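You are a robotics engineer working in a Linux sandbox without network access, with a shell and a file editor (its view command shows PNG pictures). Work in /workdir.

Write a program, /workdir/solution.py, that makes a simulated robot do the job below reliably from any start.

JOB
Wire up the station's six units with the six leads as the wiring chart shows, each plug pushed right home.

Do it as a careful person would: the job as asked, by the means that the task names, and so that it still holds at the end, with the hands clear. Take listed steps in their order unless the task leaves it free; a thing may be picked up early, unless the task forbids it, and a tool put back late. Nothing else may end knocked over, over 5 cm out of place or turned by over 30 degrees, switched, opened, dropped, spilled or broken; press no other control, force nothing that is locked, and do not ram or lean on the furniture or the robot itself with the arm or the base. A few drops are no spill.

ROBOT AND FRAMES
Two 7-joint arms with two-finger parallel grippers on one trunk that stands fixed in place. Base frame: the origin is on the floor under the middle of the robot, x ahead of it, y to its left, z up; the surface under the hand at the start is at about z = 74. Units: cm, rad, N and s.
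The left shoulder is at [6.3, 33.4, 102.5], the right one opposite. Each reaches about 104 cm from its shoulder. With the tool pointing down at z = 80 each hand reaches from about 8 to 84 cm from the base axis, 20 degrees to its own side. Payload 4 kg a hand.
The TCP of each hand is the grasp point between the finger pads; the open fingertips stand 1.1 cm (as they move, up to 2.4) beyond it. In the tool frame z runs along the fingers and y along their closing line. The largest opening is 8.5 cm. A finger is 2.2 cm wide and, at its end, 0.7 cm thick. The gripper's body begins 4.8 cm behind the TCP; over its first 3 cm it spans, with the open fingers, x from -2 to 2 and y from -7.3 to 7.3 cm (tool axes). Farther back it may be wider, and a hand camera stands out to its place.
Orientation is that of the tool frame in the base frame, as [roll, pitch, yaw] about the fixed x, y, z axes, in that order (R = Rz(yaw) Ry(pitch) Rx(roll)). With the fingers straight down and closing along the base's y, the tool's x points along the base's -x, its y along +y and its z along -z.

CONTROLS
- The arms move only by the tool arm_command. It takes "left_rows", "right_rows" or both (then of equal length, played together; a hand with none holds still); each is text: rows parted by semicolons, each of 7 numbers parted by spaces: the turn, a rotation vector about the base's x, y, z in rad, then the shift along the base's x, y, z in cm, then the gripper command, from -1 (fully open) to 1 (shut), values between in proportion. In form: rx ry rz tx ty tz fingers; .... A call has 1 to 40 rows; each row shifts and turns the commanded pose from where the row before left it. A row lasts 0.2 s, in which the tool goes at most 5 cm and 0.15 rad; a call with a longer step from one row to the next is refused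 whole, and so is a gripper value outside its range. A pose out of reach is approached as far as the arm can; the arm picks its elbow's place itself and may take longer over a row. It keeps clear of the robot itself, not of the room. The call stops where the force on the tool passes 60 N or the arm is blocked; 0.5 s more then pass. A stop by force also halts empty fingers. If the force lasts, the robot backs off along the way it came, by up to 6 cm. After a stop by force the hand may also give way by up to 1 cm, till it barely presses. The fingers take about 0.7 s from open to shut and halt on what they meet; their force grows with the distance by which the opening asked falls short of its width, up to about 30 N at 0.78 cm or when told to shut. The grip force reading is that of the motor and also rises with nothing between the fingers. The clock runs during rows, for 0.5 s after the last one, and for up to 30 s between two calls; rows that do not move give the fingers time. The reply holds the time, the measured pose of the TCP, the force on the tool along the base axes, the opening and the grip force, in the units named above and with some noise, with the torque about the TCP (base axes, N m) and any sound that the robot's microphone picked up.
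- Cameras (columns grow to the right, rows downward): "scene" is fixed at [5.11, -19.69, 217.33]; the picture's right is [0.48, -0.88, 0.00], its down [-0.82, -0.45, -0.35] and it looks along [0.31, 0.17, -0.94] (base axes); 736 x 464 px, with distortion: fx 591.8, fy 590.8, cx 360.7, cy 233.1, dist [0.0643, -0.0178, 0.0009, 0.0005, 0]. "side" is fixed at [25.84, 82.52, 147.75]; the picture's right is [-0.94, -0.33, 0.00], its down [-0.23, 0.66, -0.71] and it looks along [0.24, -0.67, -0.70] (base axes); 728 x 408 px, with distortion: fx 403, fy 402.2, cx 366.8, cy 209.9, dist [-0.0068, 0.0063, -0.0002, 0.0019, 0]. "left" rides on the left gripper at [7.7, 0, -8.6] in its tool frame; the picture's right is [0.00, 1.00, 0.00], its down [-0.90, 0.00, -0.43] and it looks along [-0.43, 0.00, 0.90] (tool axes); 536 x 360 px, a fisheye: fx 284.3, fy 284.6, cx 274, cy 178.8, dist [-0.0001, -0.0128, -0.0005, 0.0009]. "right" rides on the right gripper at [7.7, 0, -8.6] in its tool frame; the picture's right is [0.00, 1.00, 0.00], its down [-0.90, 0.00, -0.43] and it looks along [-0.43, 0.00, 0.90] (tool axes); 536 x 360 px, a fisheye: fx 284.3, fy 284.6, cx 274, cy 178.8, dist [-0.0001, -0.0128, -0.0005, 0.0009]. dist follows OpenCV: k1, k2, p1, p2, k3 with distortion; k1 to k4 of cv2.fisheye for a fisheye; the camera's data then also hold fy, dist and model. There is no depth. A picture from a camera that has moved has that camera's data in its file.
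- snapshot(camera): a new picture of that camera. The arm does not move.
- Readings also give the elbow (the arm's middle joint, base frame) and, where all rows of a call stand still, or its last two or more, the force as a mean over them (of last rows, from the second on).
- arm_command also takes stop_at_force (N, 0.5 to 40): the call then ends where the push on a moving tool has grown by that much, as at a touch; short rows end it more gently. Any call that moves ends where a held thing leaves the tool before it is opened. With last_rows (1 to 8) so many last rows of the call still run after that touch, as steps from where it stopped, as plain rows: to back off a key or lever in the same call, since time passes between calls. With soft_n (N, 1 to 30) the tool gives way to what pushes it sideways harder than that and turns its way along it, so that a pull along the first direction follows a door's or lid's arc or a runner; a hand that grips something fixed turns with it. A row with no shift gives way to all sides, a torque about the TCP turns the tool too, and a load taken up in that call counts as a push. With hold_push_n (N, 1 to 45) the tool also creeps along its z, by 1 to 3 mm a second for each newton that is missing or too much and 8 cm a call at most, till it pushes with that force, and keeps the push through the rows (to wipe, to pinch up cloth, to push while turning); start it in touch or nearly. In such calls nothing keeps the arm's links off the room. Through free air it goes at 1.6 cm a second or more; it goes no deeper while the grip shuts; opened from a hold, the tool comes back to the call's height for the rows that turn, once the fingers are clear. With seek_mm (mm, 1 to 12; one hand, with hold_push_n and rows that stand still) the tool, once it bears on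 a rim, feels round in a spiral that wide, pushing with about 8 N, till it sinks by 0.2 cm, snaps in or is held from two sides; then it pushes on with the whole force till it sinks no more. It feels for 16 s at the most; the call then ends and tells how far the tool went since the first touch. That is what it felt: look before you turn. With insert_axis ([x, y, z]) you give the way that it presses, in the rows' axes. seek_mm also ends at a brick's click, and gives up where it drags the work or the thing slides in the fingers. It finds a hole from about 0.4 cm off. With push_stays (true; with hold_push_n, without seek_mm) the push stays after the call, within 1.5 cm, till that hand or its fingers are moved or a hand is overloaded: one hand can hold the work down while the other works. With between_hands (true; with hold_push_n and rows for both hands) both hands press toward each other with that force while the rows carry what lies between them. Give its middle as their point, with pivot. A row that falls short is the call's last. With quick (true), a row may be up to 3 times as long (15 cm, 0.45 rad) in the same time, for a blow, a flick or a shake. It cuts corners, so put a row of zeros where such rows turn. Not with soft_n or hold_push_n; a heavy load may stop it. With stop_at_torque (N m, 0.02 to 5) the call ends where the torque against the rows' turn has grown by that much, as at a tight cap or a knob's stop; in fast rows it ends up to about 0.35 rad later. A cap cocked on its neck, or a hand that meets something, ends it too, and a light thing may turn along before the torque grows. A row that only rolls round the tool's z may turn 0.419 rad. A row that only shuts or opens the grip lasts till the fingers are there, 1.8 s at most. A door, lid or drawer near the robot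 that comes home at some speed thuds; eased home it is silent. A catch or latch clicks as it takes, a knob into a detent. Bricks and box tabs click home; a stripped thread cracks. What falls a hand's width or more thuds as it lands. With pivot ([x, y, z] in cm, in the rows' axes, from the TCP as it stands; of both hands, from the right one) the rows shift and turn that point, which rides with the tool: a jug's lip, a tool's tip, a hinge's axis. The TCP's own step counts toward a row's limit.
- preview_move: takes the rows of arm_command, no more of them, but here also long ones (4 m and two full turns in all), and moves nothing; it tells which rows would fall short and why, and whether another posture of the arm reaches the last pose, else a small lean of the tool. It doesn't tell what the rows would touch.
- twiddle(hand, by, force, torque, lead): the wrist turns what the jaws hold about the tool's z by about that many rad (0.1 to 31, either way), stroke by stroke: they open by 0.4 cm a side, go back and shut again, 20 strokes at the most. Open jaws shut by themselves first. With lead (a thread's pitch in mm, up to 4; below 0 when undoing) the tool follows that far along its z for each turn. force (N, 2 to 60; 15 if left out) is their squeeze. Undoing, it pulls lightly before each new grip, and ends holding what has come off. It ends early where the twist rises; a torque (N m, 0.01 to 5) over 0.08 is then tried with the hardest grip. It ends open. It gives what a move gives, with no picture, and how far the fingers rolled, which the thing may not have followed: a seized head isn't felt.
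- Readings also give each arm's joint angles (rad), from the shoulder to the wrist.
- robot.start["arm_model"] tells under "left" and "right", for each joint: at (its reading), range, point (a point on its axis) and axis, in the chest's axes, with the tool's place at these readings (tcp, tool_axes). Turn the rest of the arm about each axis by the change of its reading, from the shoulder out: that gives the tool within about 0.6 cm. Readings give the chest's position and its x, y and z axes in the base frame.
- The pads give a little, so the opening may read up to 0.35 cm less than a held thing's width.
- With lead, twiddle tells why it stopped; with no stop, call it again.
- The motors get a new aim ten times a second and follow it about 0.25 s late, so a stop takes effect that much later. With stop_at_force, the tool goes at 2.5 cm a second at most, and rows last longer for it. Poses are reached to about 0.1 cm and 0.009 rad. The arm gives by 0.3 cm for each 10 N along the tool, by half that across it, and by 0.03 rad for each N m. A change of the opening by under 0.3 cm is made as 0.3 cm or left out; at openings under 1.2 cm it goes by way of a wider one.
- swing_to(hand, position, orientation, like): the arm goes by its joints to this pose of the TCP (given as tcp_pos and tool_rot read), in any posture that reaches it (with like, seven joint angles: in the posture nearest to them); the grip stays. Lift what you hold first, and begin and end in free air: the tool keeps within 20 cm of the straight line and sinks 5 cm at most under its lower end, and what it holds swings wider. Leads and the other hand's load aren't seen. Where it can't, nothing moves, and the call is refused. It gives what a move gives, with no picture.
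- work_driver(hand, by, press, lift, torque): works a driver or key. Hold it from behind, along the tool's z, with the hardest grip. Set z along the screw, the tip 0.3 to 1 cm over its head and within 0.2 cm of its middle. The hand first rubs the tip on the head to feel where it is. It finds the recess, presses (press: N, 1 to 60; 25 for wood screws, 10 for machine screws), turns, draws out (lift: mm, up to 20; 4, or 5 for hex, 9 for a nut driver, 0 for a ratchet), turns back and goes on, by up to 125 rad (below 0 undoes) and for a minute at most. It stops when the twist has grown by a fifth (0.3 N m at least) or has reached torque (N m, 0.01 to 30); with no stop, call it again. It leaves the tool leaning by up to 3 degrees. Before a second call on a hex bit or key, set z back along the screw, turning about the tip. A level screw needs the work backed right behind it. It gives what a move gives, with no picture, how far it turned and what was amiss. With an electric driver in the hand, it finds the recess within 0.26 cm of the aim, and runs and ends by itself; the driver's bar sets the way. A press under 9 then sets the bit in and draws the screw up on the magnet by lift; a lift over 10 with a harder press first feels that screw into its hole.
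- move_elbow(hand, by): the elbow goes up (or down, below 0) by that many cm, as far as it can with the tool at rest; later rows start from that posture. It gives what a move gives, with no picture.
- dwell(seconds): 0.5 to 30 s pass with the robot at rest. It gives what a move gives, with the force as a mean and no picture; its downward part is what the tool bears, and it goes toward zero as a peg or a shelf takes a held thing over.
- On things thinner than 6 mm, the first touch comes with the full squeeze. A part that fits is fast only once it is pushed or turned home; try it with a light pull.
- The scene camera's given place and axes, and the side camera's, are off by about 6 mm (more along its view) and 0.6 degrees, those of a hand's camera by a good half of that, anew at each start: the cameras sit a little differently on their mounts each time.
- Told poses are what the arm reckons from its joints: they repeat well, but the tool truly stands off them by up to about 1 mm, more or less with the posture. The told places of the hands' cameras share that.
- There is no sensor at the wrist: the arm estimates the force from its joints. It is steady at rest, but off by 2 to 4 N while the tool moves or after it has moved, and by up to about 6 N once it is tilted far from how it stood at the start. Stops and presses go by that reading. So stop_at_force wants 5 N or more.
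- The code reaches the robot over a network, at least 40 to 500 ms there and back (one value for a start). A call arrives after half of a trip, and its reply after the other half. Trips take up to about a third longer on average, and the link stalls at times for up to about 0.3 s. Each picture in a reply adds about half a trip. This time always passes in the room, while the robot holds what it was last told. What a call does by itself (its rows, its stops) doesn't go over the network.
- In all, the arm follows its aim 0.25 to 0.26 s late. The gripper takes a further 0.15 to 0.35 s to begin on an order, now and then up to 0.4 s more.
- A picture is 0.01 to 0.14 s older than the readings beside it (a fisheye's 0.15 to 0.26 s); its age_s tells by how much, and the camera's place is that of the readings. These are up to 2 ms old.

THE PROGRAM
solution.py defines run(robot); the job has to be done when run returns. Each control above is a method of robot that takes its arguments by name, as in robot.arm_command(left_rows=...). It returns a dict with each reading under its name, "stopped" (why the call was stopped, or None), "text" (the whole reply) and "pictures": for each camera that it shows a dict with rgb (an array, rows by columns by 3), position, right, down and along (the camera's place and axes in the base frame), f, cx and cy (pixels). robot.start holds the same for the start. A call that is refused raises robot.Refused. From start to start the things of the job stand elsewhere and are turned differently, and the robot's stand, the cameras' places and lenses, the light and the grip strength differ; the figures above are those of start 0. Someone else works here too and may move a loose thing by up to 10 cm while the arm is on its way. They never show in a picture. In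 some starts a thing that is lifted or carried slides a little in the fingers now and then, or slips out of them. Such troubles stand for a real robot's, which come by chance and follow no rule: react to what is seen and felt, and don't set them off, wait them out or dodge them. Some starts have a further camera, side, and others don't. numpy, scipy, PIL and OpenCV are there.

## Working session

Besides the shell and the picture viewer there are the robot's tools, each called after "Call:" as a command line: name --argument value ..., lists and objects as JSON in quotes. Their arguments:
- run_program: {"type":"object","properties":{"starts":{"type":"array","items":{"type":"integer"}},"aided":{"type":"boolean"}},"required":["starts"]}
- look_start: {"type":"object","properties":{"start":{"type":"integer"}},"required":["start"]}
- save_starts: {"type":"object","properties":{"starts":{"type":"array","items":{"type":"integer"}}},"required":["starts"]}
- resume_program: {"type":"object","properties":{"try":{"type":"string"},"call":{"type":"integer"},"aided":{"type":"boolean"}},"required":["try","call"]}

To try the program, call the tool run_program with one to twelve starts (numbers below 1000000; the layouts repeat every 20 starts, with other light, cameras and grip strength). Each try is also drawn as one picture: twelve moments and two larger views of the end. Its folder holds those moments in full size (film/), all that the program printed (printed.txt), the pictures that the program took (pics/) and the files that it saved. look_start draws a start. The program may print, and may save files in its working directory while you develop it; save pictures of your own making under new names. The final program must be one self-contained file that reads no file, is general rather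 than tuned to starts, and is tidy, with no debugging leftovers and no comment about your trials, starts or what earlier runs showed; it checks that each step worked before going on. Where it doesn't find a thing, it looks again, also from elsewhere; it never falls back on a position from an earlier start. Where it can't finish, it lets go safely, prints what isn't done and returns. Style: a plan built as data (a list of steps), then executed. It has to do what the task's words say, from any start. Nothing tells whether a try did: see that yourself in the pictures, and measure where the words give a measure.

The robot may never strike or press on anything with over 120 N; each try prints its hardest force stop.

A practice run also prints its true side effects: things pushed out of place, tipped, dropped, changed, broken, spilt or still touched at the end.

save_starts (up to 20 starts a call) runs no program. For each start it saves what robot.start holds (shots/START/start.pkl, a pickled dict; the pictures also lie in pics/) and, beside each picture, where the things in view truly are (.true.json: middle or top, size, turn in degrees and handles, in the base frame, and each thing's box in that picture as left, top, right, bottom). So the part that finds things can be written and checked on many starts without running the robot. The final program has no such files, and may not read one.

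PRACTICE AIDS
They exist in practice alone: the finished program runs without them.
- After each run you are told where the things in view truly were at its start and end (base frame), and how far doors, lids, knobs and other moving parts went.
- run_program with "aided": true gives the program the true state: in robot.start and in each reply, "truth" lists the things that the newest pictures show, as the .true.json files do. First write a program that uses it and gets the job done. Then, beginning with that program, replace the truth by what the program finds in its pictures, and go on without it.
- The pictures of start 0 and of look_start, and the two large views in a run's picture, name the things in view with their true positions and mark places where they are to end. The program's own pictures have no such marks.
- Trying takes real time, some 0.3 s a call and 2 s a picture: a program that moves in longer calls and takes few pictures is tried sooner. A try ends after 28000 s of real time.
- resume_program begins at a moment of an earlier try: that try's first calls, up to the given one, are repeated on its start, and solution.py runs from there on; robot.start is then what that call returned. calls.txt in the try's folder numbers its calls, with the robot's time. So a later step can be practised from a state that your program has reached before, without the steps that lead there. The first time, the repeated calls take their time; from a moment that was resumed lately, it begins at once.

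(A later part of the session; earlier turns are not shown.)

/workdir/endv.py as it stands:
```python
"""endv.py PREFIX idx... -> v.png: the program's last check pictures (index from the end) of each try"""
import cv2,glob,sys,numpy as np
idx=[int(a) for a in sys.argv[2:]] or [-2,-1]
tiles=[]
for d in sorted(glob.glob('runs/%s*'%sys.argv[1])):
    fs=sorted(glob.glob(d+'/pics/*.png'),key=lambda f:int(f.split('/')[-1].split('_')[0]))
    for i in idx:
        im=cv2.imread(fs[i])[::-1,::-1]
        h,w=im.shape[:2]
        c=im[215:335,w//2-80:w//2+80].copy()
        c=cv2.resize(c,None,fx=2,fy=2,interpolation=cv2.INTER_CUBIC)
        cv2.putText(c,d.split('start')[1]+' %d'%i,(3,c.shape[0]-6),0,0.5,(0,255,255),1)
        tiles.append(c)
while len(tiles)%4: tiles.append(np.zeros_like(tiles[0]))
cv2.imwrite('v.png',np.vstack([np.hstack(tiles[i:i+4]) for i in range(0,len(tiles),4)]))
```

View /workdir/v.png

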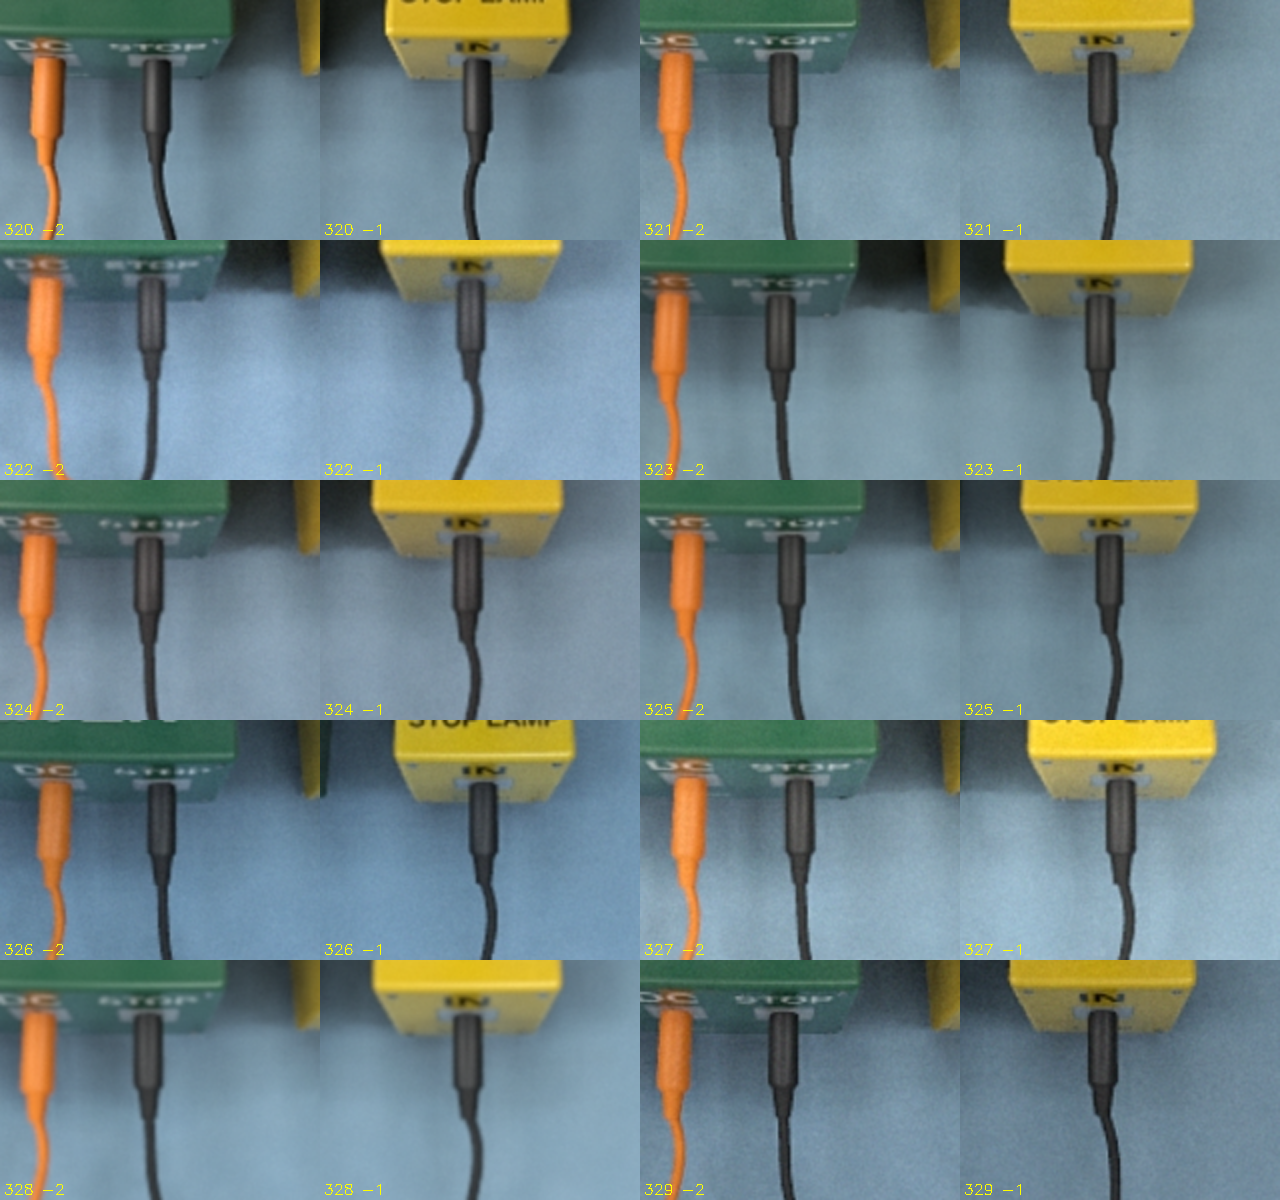

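Call:
run_program --starts '[330,331,332,333,334,335,336,337,338,339]'

```text
start 330: the program ran to its end; ended at 801 s after 443 calls; force stops 0; side effects: none; picture: runs/063_start330/film.png
truly, at the start (base frame, cm): yellow lead middle [57.9, 19.7, 74.5]; yellow plug middle [62.4, 35.0, 74.7], turned -9.0 degrees; yellow plug middle [57.1, 3.0, 74.7], turned 171.0 degrees; white lead middle [55.4, 10.7, 74.3]; white plug middle [58.8, 26.6, 74.7], turned -11.0 degrees; white plug middle [52.4, -5.3, 74.7], turned 169.0 degrees; red lead middle [36.0, 9.0, 74.2]; red plug middle [37.2, 24.9, 74.6], turned -3.0 degrees; red plug middle [35.3, -7.0, 74.6], turned 177.0 degrees; green lead middle [57.6, -40.4, 74.2]; green plug middle [57.3, -24.5, 74.5], turned 1.0 degrees; green plug middle [57.7, -56.4, 74.5], turned -179.0 degrees; orange lead middle [41.8, -35.6, 74.4]; orange plug middle [41.1, -19.8, 74.6], turned -2.0 degrees; orange plug middle [40.2, -51.8, 74.6], turned 178.0 degrees; black lead middle [43.6, -28.7, 74.2]
truly, at the end (base frame, cm): yellow lead middle [52.0, 23.3, 76.7]; yellow plug middle [60.5, 26.5, 78.0], turned -90.0 degrees; yellow plug middle [60.5, 16.5, 78.0], turned -90.0 degrees; white lead middle [52.1, 4.6, 76.6]; white plug middle [60.5, 8.5, 78.0], turned -90.0 degrees; white plug middle [60.5, -0.7, 78.0], turned -90.0 degrees; red lead middle [52.0, -11.5, 76.6]; red plug middle [60.3, -5.0, 78.0], turned -90.0 degrees; red plug middle [60.3, -18.7, 78.0], turned -90.0 degrees; green lead middle [53.8, -20.9, 77.0]; green plug middle [60.2, -9.3, 78.0], turned -90.0 degrees; green plug middle [60.3, -32.5, 78.0], turned -90.0 degrees; orange lead middle [52.0, -31.1, 77.0]; orange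 plug middle [60.3, -23.3, 78.0], turned -90.0 degrees; orange plug middle [60.3, -36.5, 78.0], turned -90.0 degrees; black lead middle [51.7, -47.0, 76.6]
All twelve plugs are in.

start 331: the program ran to its end; ended at 836 s after 460 calls; force stops 0; side effects: none; picture: runs/063_start331/film.png
truly, at the start (base frame, cm): yellow lead middle [63.2, 9.2, 74.3]; yellow plug middle [63.5, 25.5, 74.7], turned -1.0 degrees; yellow plug middle [62.9, -7.0, 74.7], turned 179.0 degrees; white lead middle [61.3, -2.4, 74.3]; white plug middle [66.7, 12.9, 74.7], turned -18.0 degrees; white plug middle [56.7, -18.0, 74.7], turned 162.0 degrees; red lead middle [47.3, 10.2, 74.2]; red plug middle [49.3, 26.0, 74.6], turned -7.0 degrees; red plug middle [45.5, -5.8, 74.6], turned 173.0 degrees; green lead middle [64.8, -31.0, 74.2]; green plug middle [65.0, -15.1, 74.5], turned -1.0 degrees; green plug middle [64.4, -47.0, 74.5], turned 179.0 degrees; orange lead middle [52.4, -40.9, 74.2]; orange plug middle [57.5, -25.7, 74.6], turned -19.0 degrees; orange plug middle [47.3, -56.0, 74.6], turned 162.0 degrees; black lead middle [53.3, -34.9, 74.4]
truly, at the end (base frame, cm): yellow lead middle [61.9, 17.8, 76.5]; yellow plug middle [70.5, 21.5, 78.0], turned -90.0 degrees; yellow plug middle [70.5, 11.5, 78.0], turned -90.0 degrees; white lead middle [62.1, -0.2, 76.7]; white plug middle [70.5, 3.5, 78.0], turned -90.0 degrees; white plug middle [70.6, -5.7, 78.0], turned -90.0 degrees; red lead middle [62.0, -16.4, 76.6]; red plug middle [70.3, -10.0, 78.0], turned -90.0 degrees; red plug middle [70.3, -23.7, 78.0], turned -91.0 degrees; green lead middle [63.8, -25.8, 77.0]; green plug middle [70.3, -14.3, 78.0], turned -90.0 degrees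; green plug middle [70.3, -37.5, 78.0], turned -90.0 degrees; orange lead middle [62.5, -36.9, 76.6]; orange plug middle [70.3, -28.3, 78.0], turned -89.0 degrees; orange plug middle [70.3, -41.5, 78.0], turned -90.0 degrees; black lead middle [62.8, -47.5, 76.7]
All twelve plugs are in.

start 332: the program ran to its end; ended at 910 s after 489 calls; force stops 0; side effects: none; picture: runs/063_start332/film.png
truly, at the start (base frame, cm): yellow lead middle [61.5, 2.7, 74.3]; yellow plug middle [63.3, 18.8, 74.7], turned -7.0 degrees; yellow plug middle [59.5, -13.4, 74.7], turned 171.0 degrees; white lead middle [56.6, -4.5, 74.3]; white plug middle [59.5, 11.3, 74.7], turned -12.0 degrees; white plug middle [54.2, -20.5, 74.7], turned 170.0 degrees; red lead middle [46.1, 6.0, 74.2]; red plug middle [46.3, 21.9, 74.6], turned 0.0 degrees; red plug middle [46.2, -10.1, 74.6], turned 180.0 degrees; green lead middle [60.4, -33.4, 74.2]; green plug middle [63.5, -17.7, 74.5], turned -7.0 degrees; green plug middle [59.6, -49.3, 74.5], turned 173.0 degrees; orange lead middle [63.1, -42.8, 74.2]; orange plug middle [62.3, -26.9, 74.6], turned 3.0 degrees; orange plug middle [64.0, -58.8, 74.6], turned -177.0 degrees; black lead middle [42.5, -33.8, 74.2]
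truly, at the end (base frame, cm): yellow lead middle [56.9, 17.9, 76.6]; yellow plug middle [65.5, 21.5, 78.0], turned -90.0 degrees; yellow plug middle [65.5, 11.5, 78.0], turned -90.0 degrees; white lead middle [57.0, -0.4, 76.7]; white plug middle [65.5, 3.5, 78.0], turned -90.0 degrees; white plug middle [65.5, -5.7, 78.0], turned -90.0 degrees; red lead middle [57.0, -16.4, 76.7]; red plug middle [65.3, -10.0, 78.0], turned -90.0 degrees; red plug middle [65.3, -23.7, 78.0], turned -90.0 degrees; green lead middle [58.6, -25.9, 76.9]; green plug middle [65.3, -14.3, 78.0], turned -90.0 degrees; green plug middle [65.3, -37.4, 78.0], turned -91.0 degrees; orange lead middle [57.2, -36.4, 76.7]; orange plug middle [65.3, -28.3, 78.0], turned -90.0 degrees; orange plug middle [65.3, -41.5, 78.0], turned -90.0 degrees; black lead middle [56.7, -51.9, 76.5]
All twelve plugs are in.

start 333: the program ran to its end; ended at 684 s after 401 calls; force stops 0; side effects: none; picture: runs/063_start333/film.png
truly, at the start (base frame, cm): yellow lead middle [66.6, 31.7, 74.3]; yellow plug middle [70.9, 47.4, 74.7], turned -15.0 degrees; yellow plug middle [62.3, 16.1, 74.7], turned 165.0 degrees; white lead middle [57.6, 17.0, 74.3]; white plug middle [55.9, 33.1, 74.7], turned 6.0 degrees; white plug middle [59.6, 0.8, 74.7], turned -174.0 degrees; red lead middle [49.1, 32.4, 74.2]; red plug middle [51.5, 48.1, 74.6], turned -8.0 degrees; red plug middle [47.0, 16.4, 74.6], turned 172.0 degrees; green lead middle [63.0, -18.2, 74.2]; green plug middle [65.7, -2.5, 74.5], turned -10.0 degrees; green plug middle [60.2, -34.0, 74.5], turned 170.0 degrees; orange lead middle [60.1, -25.1, 74.7]; orange plug middle [58.2, -9.2, 74.6], turned 7.0 degrees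; orange plug middle [62.0, -40.9, 74.6], turned -174.0 degrees; black lead middle [47.5, -16.3, 74.2]
truly, at the end (base frame, cm): yellow lead middle [62.0, 32.9, 76.6]; yellow plug middle [70.5, 36.5, 78.0], turned -90.0 degrees; yellow plug middle [70.5, 26.5, 78.0], turned -90.0 degrees; white lead middle [62.0, 14.6, 76.6]; white plug middle [70.6, 18.5, 78.0], turned -90.0 degrees; white plug middle [70.6, 9.3, 78.0], turned -90.0 degrees; red lead middle [62.0, -1.5, 76.6]; red plug middle [70.3, 5.0, 78.0], turned -90.0 degrees; red plug middle [70.3, -8.7, 78.0], turned -90.0 degrees; green lead middle [63.7, -10.8, 77.1]; green plug middle [70.2, 0.7, 78.0], turned -89.0 degrees; green plug middle [70.2, -22.5, 78.1], turned -90.0 degrees; orange lead middle [62.1, -21.3, 77.2]; orange plug middle [70.3, -13.3, 78.0], turned -90.0 degrees; orange plug middle [70.3, -26.5, 78.0], turned -90.0 degrees; black lead middle [61.7, -37.0, 76.6]
All twelve plugs are in.

start 334: the program ran to its end; ended at 674 s after 395 calls; force stops 0; side effects: none; picture: runs/063_start334/film.png
truly, at the start (base frame, cm): yellow lead middle [45.2, 25.8, 74.3]; yellow plug middle [46.1, 42.0, 74.7], turned -3.0 degrees; yellow plug middle [44.3, 9.6, 74.7], turned 177.0 degrees; white lead middle [38.1, 22.5, 74.3]; white plug middle [37.3, 38.7, 74.7], turned 3.0 degrees; white plug middle [39.2, 6.3, 74.7], turned -177.0 degrees; red lead middle [31.9, 25.0, 74.2]; red plug middle [32.6, 40.9, 74.6], turned -2.0 degrees; red plug middle [31.6, 8.9, 74.6], turned 178.0 degrees; green lead middle [50.7, -20.9, 74.2]; green plug middle [49.5, -5.1, 74.5], turned 4.0 degrees; green plug middle [51.9, -36.9, 74.5], turned -176.0 degrees; orange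 lead middle [40.2, -18.1, 74.2]; orange plug middle [43.5, -2.5, 74.6], turned -12.0 degrees; orange plug middle [37.0, -33.8, 74.6], turned 168.0 degrees; black lead middle [34.7, -29.7, 74.2]
truly, at the end (base frame, cm): yellow lead middle [46.9, 32.8, 76.7]; yellow plug middle [55.5, 36.5, 78.0], turned -90.0 degrees; yellow plug middle [55.5, 26.5, 78.1], turned -90.0 degrees; white lead middle [47.0, 14.7, 76.8]; white plug middle [55.5, 18.5, 78.1], turned -90.0 degrees; white plug middle [55.5, 9.3, 78.0], turned -90.0 degrees; red lead middle [47.0, -1.4, 76.7]; red plug middle [55.3, 5.0, 78.0], turned -90.0 degrees; red plug middle [55.3, -8.7, 78.0], turned -90.0 degrees; green lead middle [48.8, -10.8, 77.1]; green plug middle [55.2, 0.7, 78.0], turned -90.0 degrees; green plug middle [55.3, -22.5, 78.0], turned -90.0 degrees; orange lead middle [47.1, -21.3, 76.8]; orange plug middle [55.3, -13.3, 78.0], turned -90.0 degrees; orange plug middle [55.3, -26.5, 78.0], turned -89.0 degrees; black lead middle [46.7, -37.0, 76.6]
All twelve plugs are in.

start 335: the program ran to its end; ended at 789 s after 462 calls; force stops 0; side effects: none; picture: runs/063_start335/film.png
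truly, at the start (base frame, cm): yellow lead middle [64.6, 16.1, 74.3]; yellow plug middle [65.9, 32.3, 74.7], turned -4.0 degrees; yellow plug middle [63.2, -0.1, 74.7], turned 175.0 degrees; white lead middle [52.6, 18.7, 74.3]; white plug middle [52.9, 34.9, 74.7], turned -1.0 degrees; white plug middle [52.6, 2.5, 74.7], turned 179.0 degrees; red lead middle [44.1, 26.9, 74.2]; red plug middle [45.1, 42.7, 74.6], turned -3.0 degrees; red plug middle [43.4, 10.8, 74.6], turned 177.0 degrees; green lead middle [53.9, -21.0, 74.2]; green plug middle [53.7, -5.1, 74.5], turned 0.0 degrees; green plug middle [53.9, -37.0, 74.5], turned -180.0 degrees; orange lead middle [49.2, -27.2, 74.2]; orange plug middle [49.1, -11.2, 74.6], turned 1.0 degrees; orange plug middle [49.3, -43.2, 74.6], turned -179.0 degrees; black lead middle [43.1, -20.1, 74.2]
truly, at the end (base frame, cm): yellow lead middle [56.9, 32.8, 76.4]; yellow plug middle [65.5, 36.5, 78.0], turned -90.0 degrees; yellow plug middle [65.5, 26.5, 78.1], turned -90.0 degrees; white lead middle [57.0, 14.7, 76.8]; white plug middle [65.5, 18.5, 78.1], turned -90.0 degrees; white plug middle [65.5, 9.3, 78.0], turned -90.0 degrees; red lead middle [57.0, -1.4, 76.7]; red plug middle [65.3, 5.0, 78.0], turned -90.0 degrees; red plug middle [65.3, -8.7, 78.0], turned -90.0 degrees; green lead middle [58.8, -10.8, 77.0]; green plug middle [65.2, 0.7, 78.0], turned -89.0 degrees; green plug middle [65.2, -22.5, 78.1], turned -90.0 degrees; orange lead middle [57.1, -21.2, 76.7]; orange plug middle [65.3, -13.3, 78.0], turned -90.0 degrees; orange plug middle [65.3, -26.5, 78.0], turned -90.0 degrees; black lead middle [56.7, -36.9, 76.5]
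All twelve plugs are in.

start 336: the program ran to its end; ended at 732 s after 392 calls; force stops 0; side effects: none; picture: runs/063_start336/film.png
truly, at the start (base frame, cm): yellow lead middle [51.0, 18.7, 74.3]; yellow plug middle [48.2, 34.7, 74.7], turned 10.0 degrees; yellow plug middle [53.8, 2.7, 74.7], turned -170.0 degrees; white lead middle [46.7, 9.6, 74.3]; white plug middle [41.8, 25.0, 74.7], turned 18.0 degrees; white plug middle [52.0, -5.8, 74.7], turned -162.0 degrees; red lead middle [38.4, 20.9, 74.2]; red plug middle [39.8, 36.7, 74.6], turned -4.0 degrees; red plug middle [37.4, 4.9, 74.6], turned 176.0 degrees; green lead middle [55.6, -30.8, 74.2]; green plug middle [53.5, -15.0, 74.5], turned 7.0 degrees; green plug middle [57.6, -46.6, 74.5], turned -173.0 degrees; orange lead middle [50.7, -26.6, 74.2]; orange plug middle [47.8, -10.9, 74.6], turned 11.0 degrees; orange plug middle [53.7, -42.3, 74.6], turned -169.0 degrees; black lead middle [42.6, -35.9, 74.2]
truly, at the end (base frame, cm): yellow lead middle [51.9, 27.8, 76.6]; yellow plug middle [60.5, 31.5, 78.0], turned -90.0 degrees; yellow plug middle [60.5, 21.5, 78.0], turned -90.0 degrees; white lead middle [52.0, 9.6, 76.8]; white plug middle [60.5, 13.5, 78.1], turned -90.0 degrees; white plug middle [60.6, 4.3, 78.0], turned -90.0 degrees; red lead middle [52.0, -6.5, 76.8]; red plug middle [60.3, 0.0, 78.0], turned -90.0 degrees; red plug middle [60.3, -13.7, 78.0], turned -90.0 degrees; green lead middle [53.8, -15.8, 77.0]; green plug middle [60.2, -4.3, 78.0], turned -89.0 degrees; green plug middle [60.2, -27.5, 78.1], turned -90.0 degrees; orange lead middle [52.1, -26.3, 76.9]; orange plug middle [60.3, -18.3, 78.0], turned -89.0 degrees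; orange plug middle [60.3, -31.5, 78.0], turned -90.0 degrees; black lead middle [51.7, -42.0, 76.6]
All twelve plugs are in.

start 337: the program ran to its end; ended at 1007 s after 519 calls; force stops 0; side effects: none; picture: runs/063_start337/film.png
truly, at the start (base frame, cm): yellow lead middle [54.2, 23.1, 74.4]; yellow plug middle [58.9, 38.8, 74.8], turned -16.0 degrees; yellow plug middle [49.6, 7.6, 74.7], turned 164.0 degrees; white lead middle [57.1, 31.2, 74.3]; white plug middle [54.6, 47.2, 74.7], turned 10.0 degrees; white plug middle [60.0, 15.2, 74.7], turned -171.0 degrees; red lead middle [39.4, 25.5, 74.2]; red plug middle [40.6, 41.4, 74.6], turned -4.0 degrees; red plug middle [38.6, 9.5, 74.6], turned 176.0 degrees; green lead middle [57.5, -28.5, 74.2]; green plug middle [57.2, -12.6, 74.5], turned 1.0 degrees; green plug middle [57.6, -44.5, 74.5], turned -179.0 degrees; orange lead middle [38.5, -15.9, 74.4]; orange plug middle [35.7, -0.2, 74.6], turned 11.0 degrees; orange plug middle [41.5, -31.5, 74.6], turned -171.0 degrees; black lead middle [37.0, -27.2, 74.2]
truly, at the end (base frame, cm): yellow lead middle [51.8, 27.4, 76.4]; yellow plug middle [60.5, 31.5, 78.0], turned -90.0 degrees; yellow plug middle [60.5, 21.5, 78.0], turned -90.0 degrees; white lead middle [52.1, 9.7, 77.7]; white plug middle [60.5, 13.5, 78.0], turned -90.0 degrees; white plug middle [60.5, 4.3, 78.0], turned -90.0 degrees; red lead middle [52.0, -6.5, 76.8]; red plug middle [60.3, 0.0, 78.0], turned -89.0 degrees; red plug middle [60.3, -13.7, 78.0], turned -90.0 degrees; green lead middle [53.9, -15.7, 77.0]; green plug middle [60.2, -4.3, 78.0], turned -90.0 degrees; green plug middle [60.2, -27.5, 78.0], turned -90.0 degrees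; orange lead middle [52.1, -26.3, 76.8]; orange plug middle [60.3, -18.3, 78.0], turned -89.0 degrees; orange plug middle [60.3, -31.5, 78.0], turned -90.0 degrees; black lead middle [51.7, -42.0, 76.6]
Setback with the white lead: the left hand does not get there.
All twelve plugs are in.

start 338: the program ran to its end; ended at 809 s after 470 calls; force stops 0; side effects: none; picture: runs/063_start338/film.png
truly, at the start (base frame, cm): yellow lead middle [57.0, 15.0, 74.3]; yellow plug middle [58.9, 31.2, 74.7], turned -7.0 degrees; yellow plug middle [55.1, -1.1, 74.7], turned 173.0 degrees; white lead middle [60.7, 32.9, 74.3]; white plug middle [59.6, 49.1, 74.7], turned 5.0 degrees; white plug middle [62.2, 16.7, 74.7], turned -175.0 degrees; red lead middle [40.9, 12.8, 74.2]; red plug middle [41.8, 28.7, 74.6], turned -2.0 degrees; red plug middle [40.5, -3.3, 74.6], turned 178.0 degrees; green lead middle [59.2, -10.5, 74.2]; green plug middle [62.5, 5.0, 74.5], turned -12.0 degrees; green plug middle [55.8, -26.1, 74.5], turned 168.0 degrees; orange lead middle [58.1, -28.2, 74.2]; orange plug middle [62.7, -12.9, 74.6], turned -16.0 degrees; orange plug middle [53.6, -43.6, 74.6], turned 163.0 degrees; black lead middle [45.2, -27.0, 74.2]
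truly, at the end (base frame, cm): yellow lead middle [56.9, 32.8, 76.5]; yellow plug middle [65.5, 36.5, 78.0], turned -90.0 degrees; yellow plug middle [65.5, 26.5, 78.0], turned -90.0 degrees; white lead middle [57.4, 14.7, 76.4]; white plug middle [65.5, 18.5, 78.0], turned -90.0 degrees; white plug middle [65.5, 9.3, 78.0], turned -90.0 degrees; red lead middle [57.0, -1.4, 76.6]; red plug middle [65.3, 5.0, 78.0], turned -90.0 degrees; red plug middle [65.3, -8.7, 78.0], turned -90.0 degrees; green lead middle [58.8, -10.8, 76.9]; green plug middle [65.2, 0.7, 78.0], turned -90.0 degrees; green plug middle [65.2, -22.4, 78.0], turned -91.0 degrees; orange lead middle [57.1, -21.2, 76.7]; orange plug middle [65.3, -13.3, 78.0], turned -90.0 degrees; orange plug middle [65.3, -26.5, 78.0], turned -90.0 degrees; black lead middle [56.7, -37.0, 76.6]
All twelve plugs are in.

start 339: the program ran to its end; ended at 876 s after 496 calls; force stops 0; side effects: none; picture: runs/063_start339/film.png
truly, at the start (base frame, cm): yellow lead middle [67.7, 24.8, 74.3]; yellow plug middle [73.6, 40.0, 74.7], turned -21.0 degrees; yellow plug middle [62.0, 9.6, 74.7], turned 159.0 degrees; white lead middle [53.7, 8.6, 74.3]; white plug middle [53.6, 24.8, 74.7], turned 1.0 degrees; white plug middle [54.1, -7.7, 74.7], turned -179.0 degrees; red lead middle [46.2, 20.2, 74.2]; red plug middle [48.0, 35.9, 74.6], turned -6.0 degrees; red plug middle [44.7, 4.1, 74.6], turned 174.0 degrees; green lead middle [64.9, -21.1, 74.2]; green plug middle [68.4, -5.6, 74.5], turned -13.0 degrees; green plug middle [61.3, -36.7, 74.5], turned 167.0 degrees; orange lead middle [51.8, -29.1, 74.2]; orange plug middle [49.3, -13.3, 74.6], turned 9.0 degrees; orange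 plug middle [54.3, -44.8, 74.6], turned -170.0 degrees; black lead middle [52.1, -23.0, 74.5]
truly, at the end (base frame, cm): yellow lead middle [61.9, 27.8, 76.5]; yellow plug middle [70.6, 31.5, 78.0], turned -90.0 degrees; yellow plug middle [70.6, 21.5, 78.0], turned -90.0 degrees; white lead middle [62.0, 9.6, 76.6]; white plug middle [70.5, 13.5, 78.0], turned -90.0 degrees; white plug middle [70.6, 4.3, 78.0], turned -90.0 degrees; red lead middle [62.0, -6.5, 76.7]; red plug middle [70.3, 0.0, 78.0], turned -90.0 degrees; red plug middle [70.3, -13.7, 78.0], turned -90.0 degrees; green lead middle [63.9, -15.8, 76.8]; green plug middle [70.3, -4.3, 78.0], turned -90.0 degrees; green plug middle [70.2, -27.5, 78.0], turned -90.0 degrees; orange lead middle [64.9, -28.9, 76.6]; orange plug middle [70.3, -18.3, 78.0], turned -89.0 degrees; orange plug middle [70.3, -31.5, 78.0], turned -90.0 degrees; black lead middle [62.7, -40.9, 75.9]
Setback with the orange lead: the plug slipped out of the fingers.
Setback with the orange lead: the plug slipped out of the fingers.
All twelve plugs are in.
```

```bash
cd /workdir; python3 endv.py 063 -2 -1; cp v.png v63.png; python3 endv.py 061 -3 -2 -1; cp v.png v61.png; cmp solution.py old/final_061.py && echo same; grep -nE "DEV|pickle|open\(|truth|import " solution.py; grep -n "#" solution.py | grep -iE "start|trial|run " | head; grep -c "" solution.py; cat runs/06[123]_*/printed.txt | sort | uniq -c
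```

```text
same
7:import contextlib
8:import functools
9:import itertools
10:import math
11:from collections import namedtuple
13:import cv2
14:import numpy as np
15:from scipy import ndimage
16:from scipy.optimize import least_squares, minimize
17:from scipy.spatial.distance import cdist
18:from scipy.spatial.transform import Rotation
1589
     22 All twelve plugs are in.
      1 Setback with the green lead: the plug does not go in.
      1 Setback with the orange lead: the lead caught on something.
      1 Setback with the orange lead: the plug does not go in.
      3 Setback with the orange lead: the plug slipped out of the fingers.
      1 Setback with the red lead: the plug does not go in.
      1 Setback with the white lead: the left hand does not get there.
      1 Setback with the white lead: the plug does not go in.
      2 Setback with the yellow lead: the fingers hold something else than the plug's body.
```

View /workdir/v63.png

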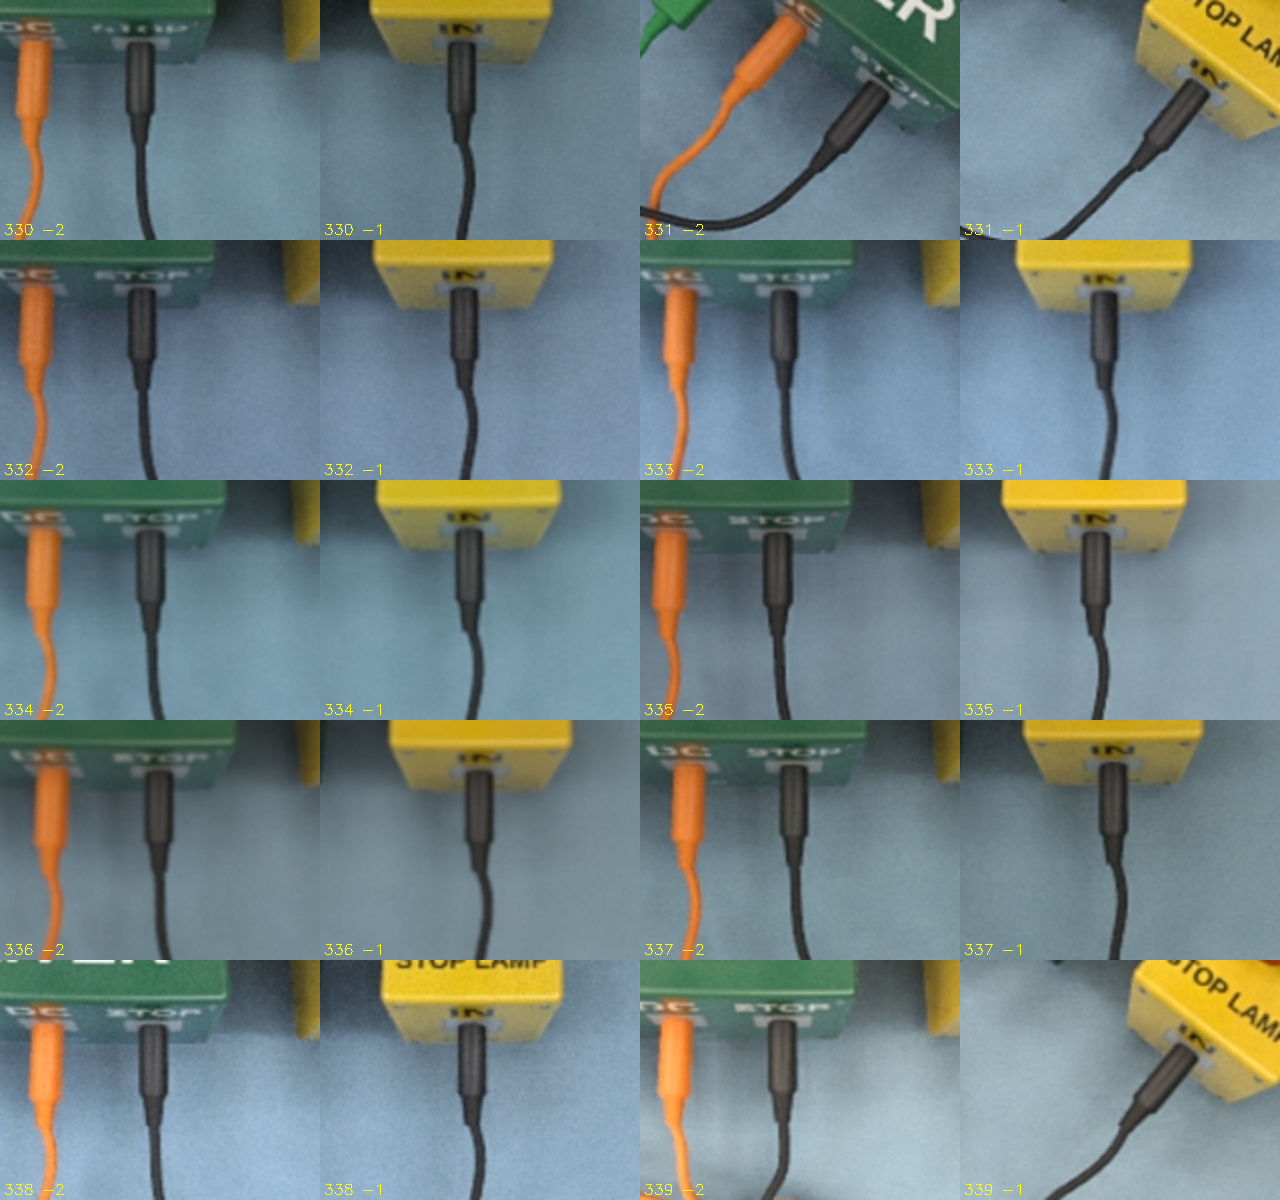

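View /workdir/v61.png

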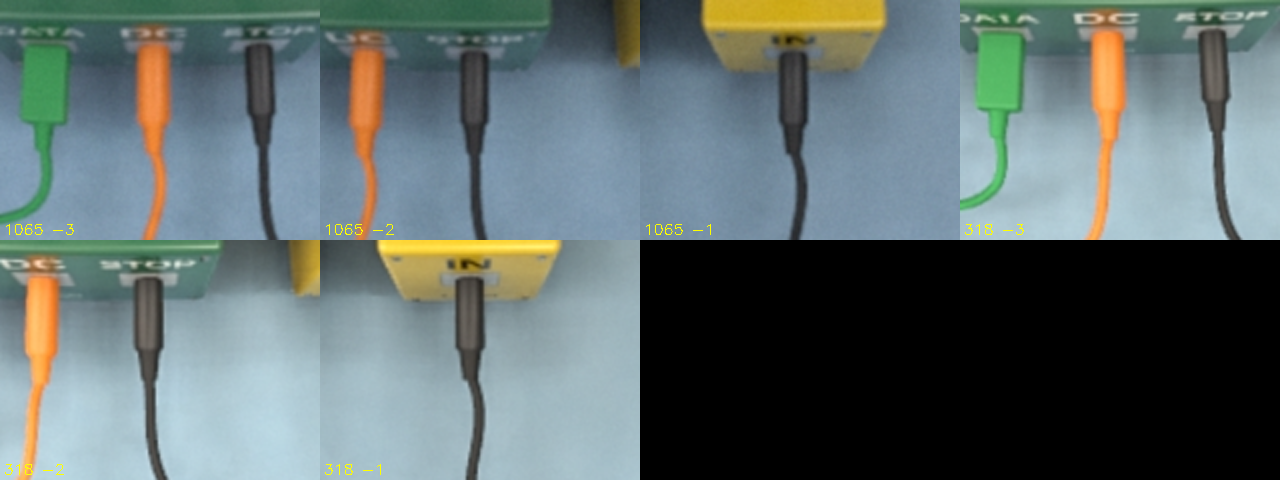

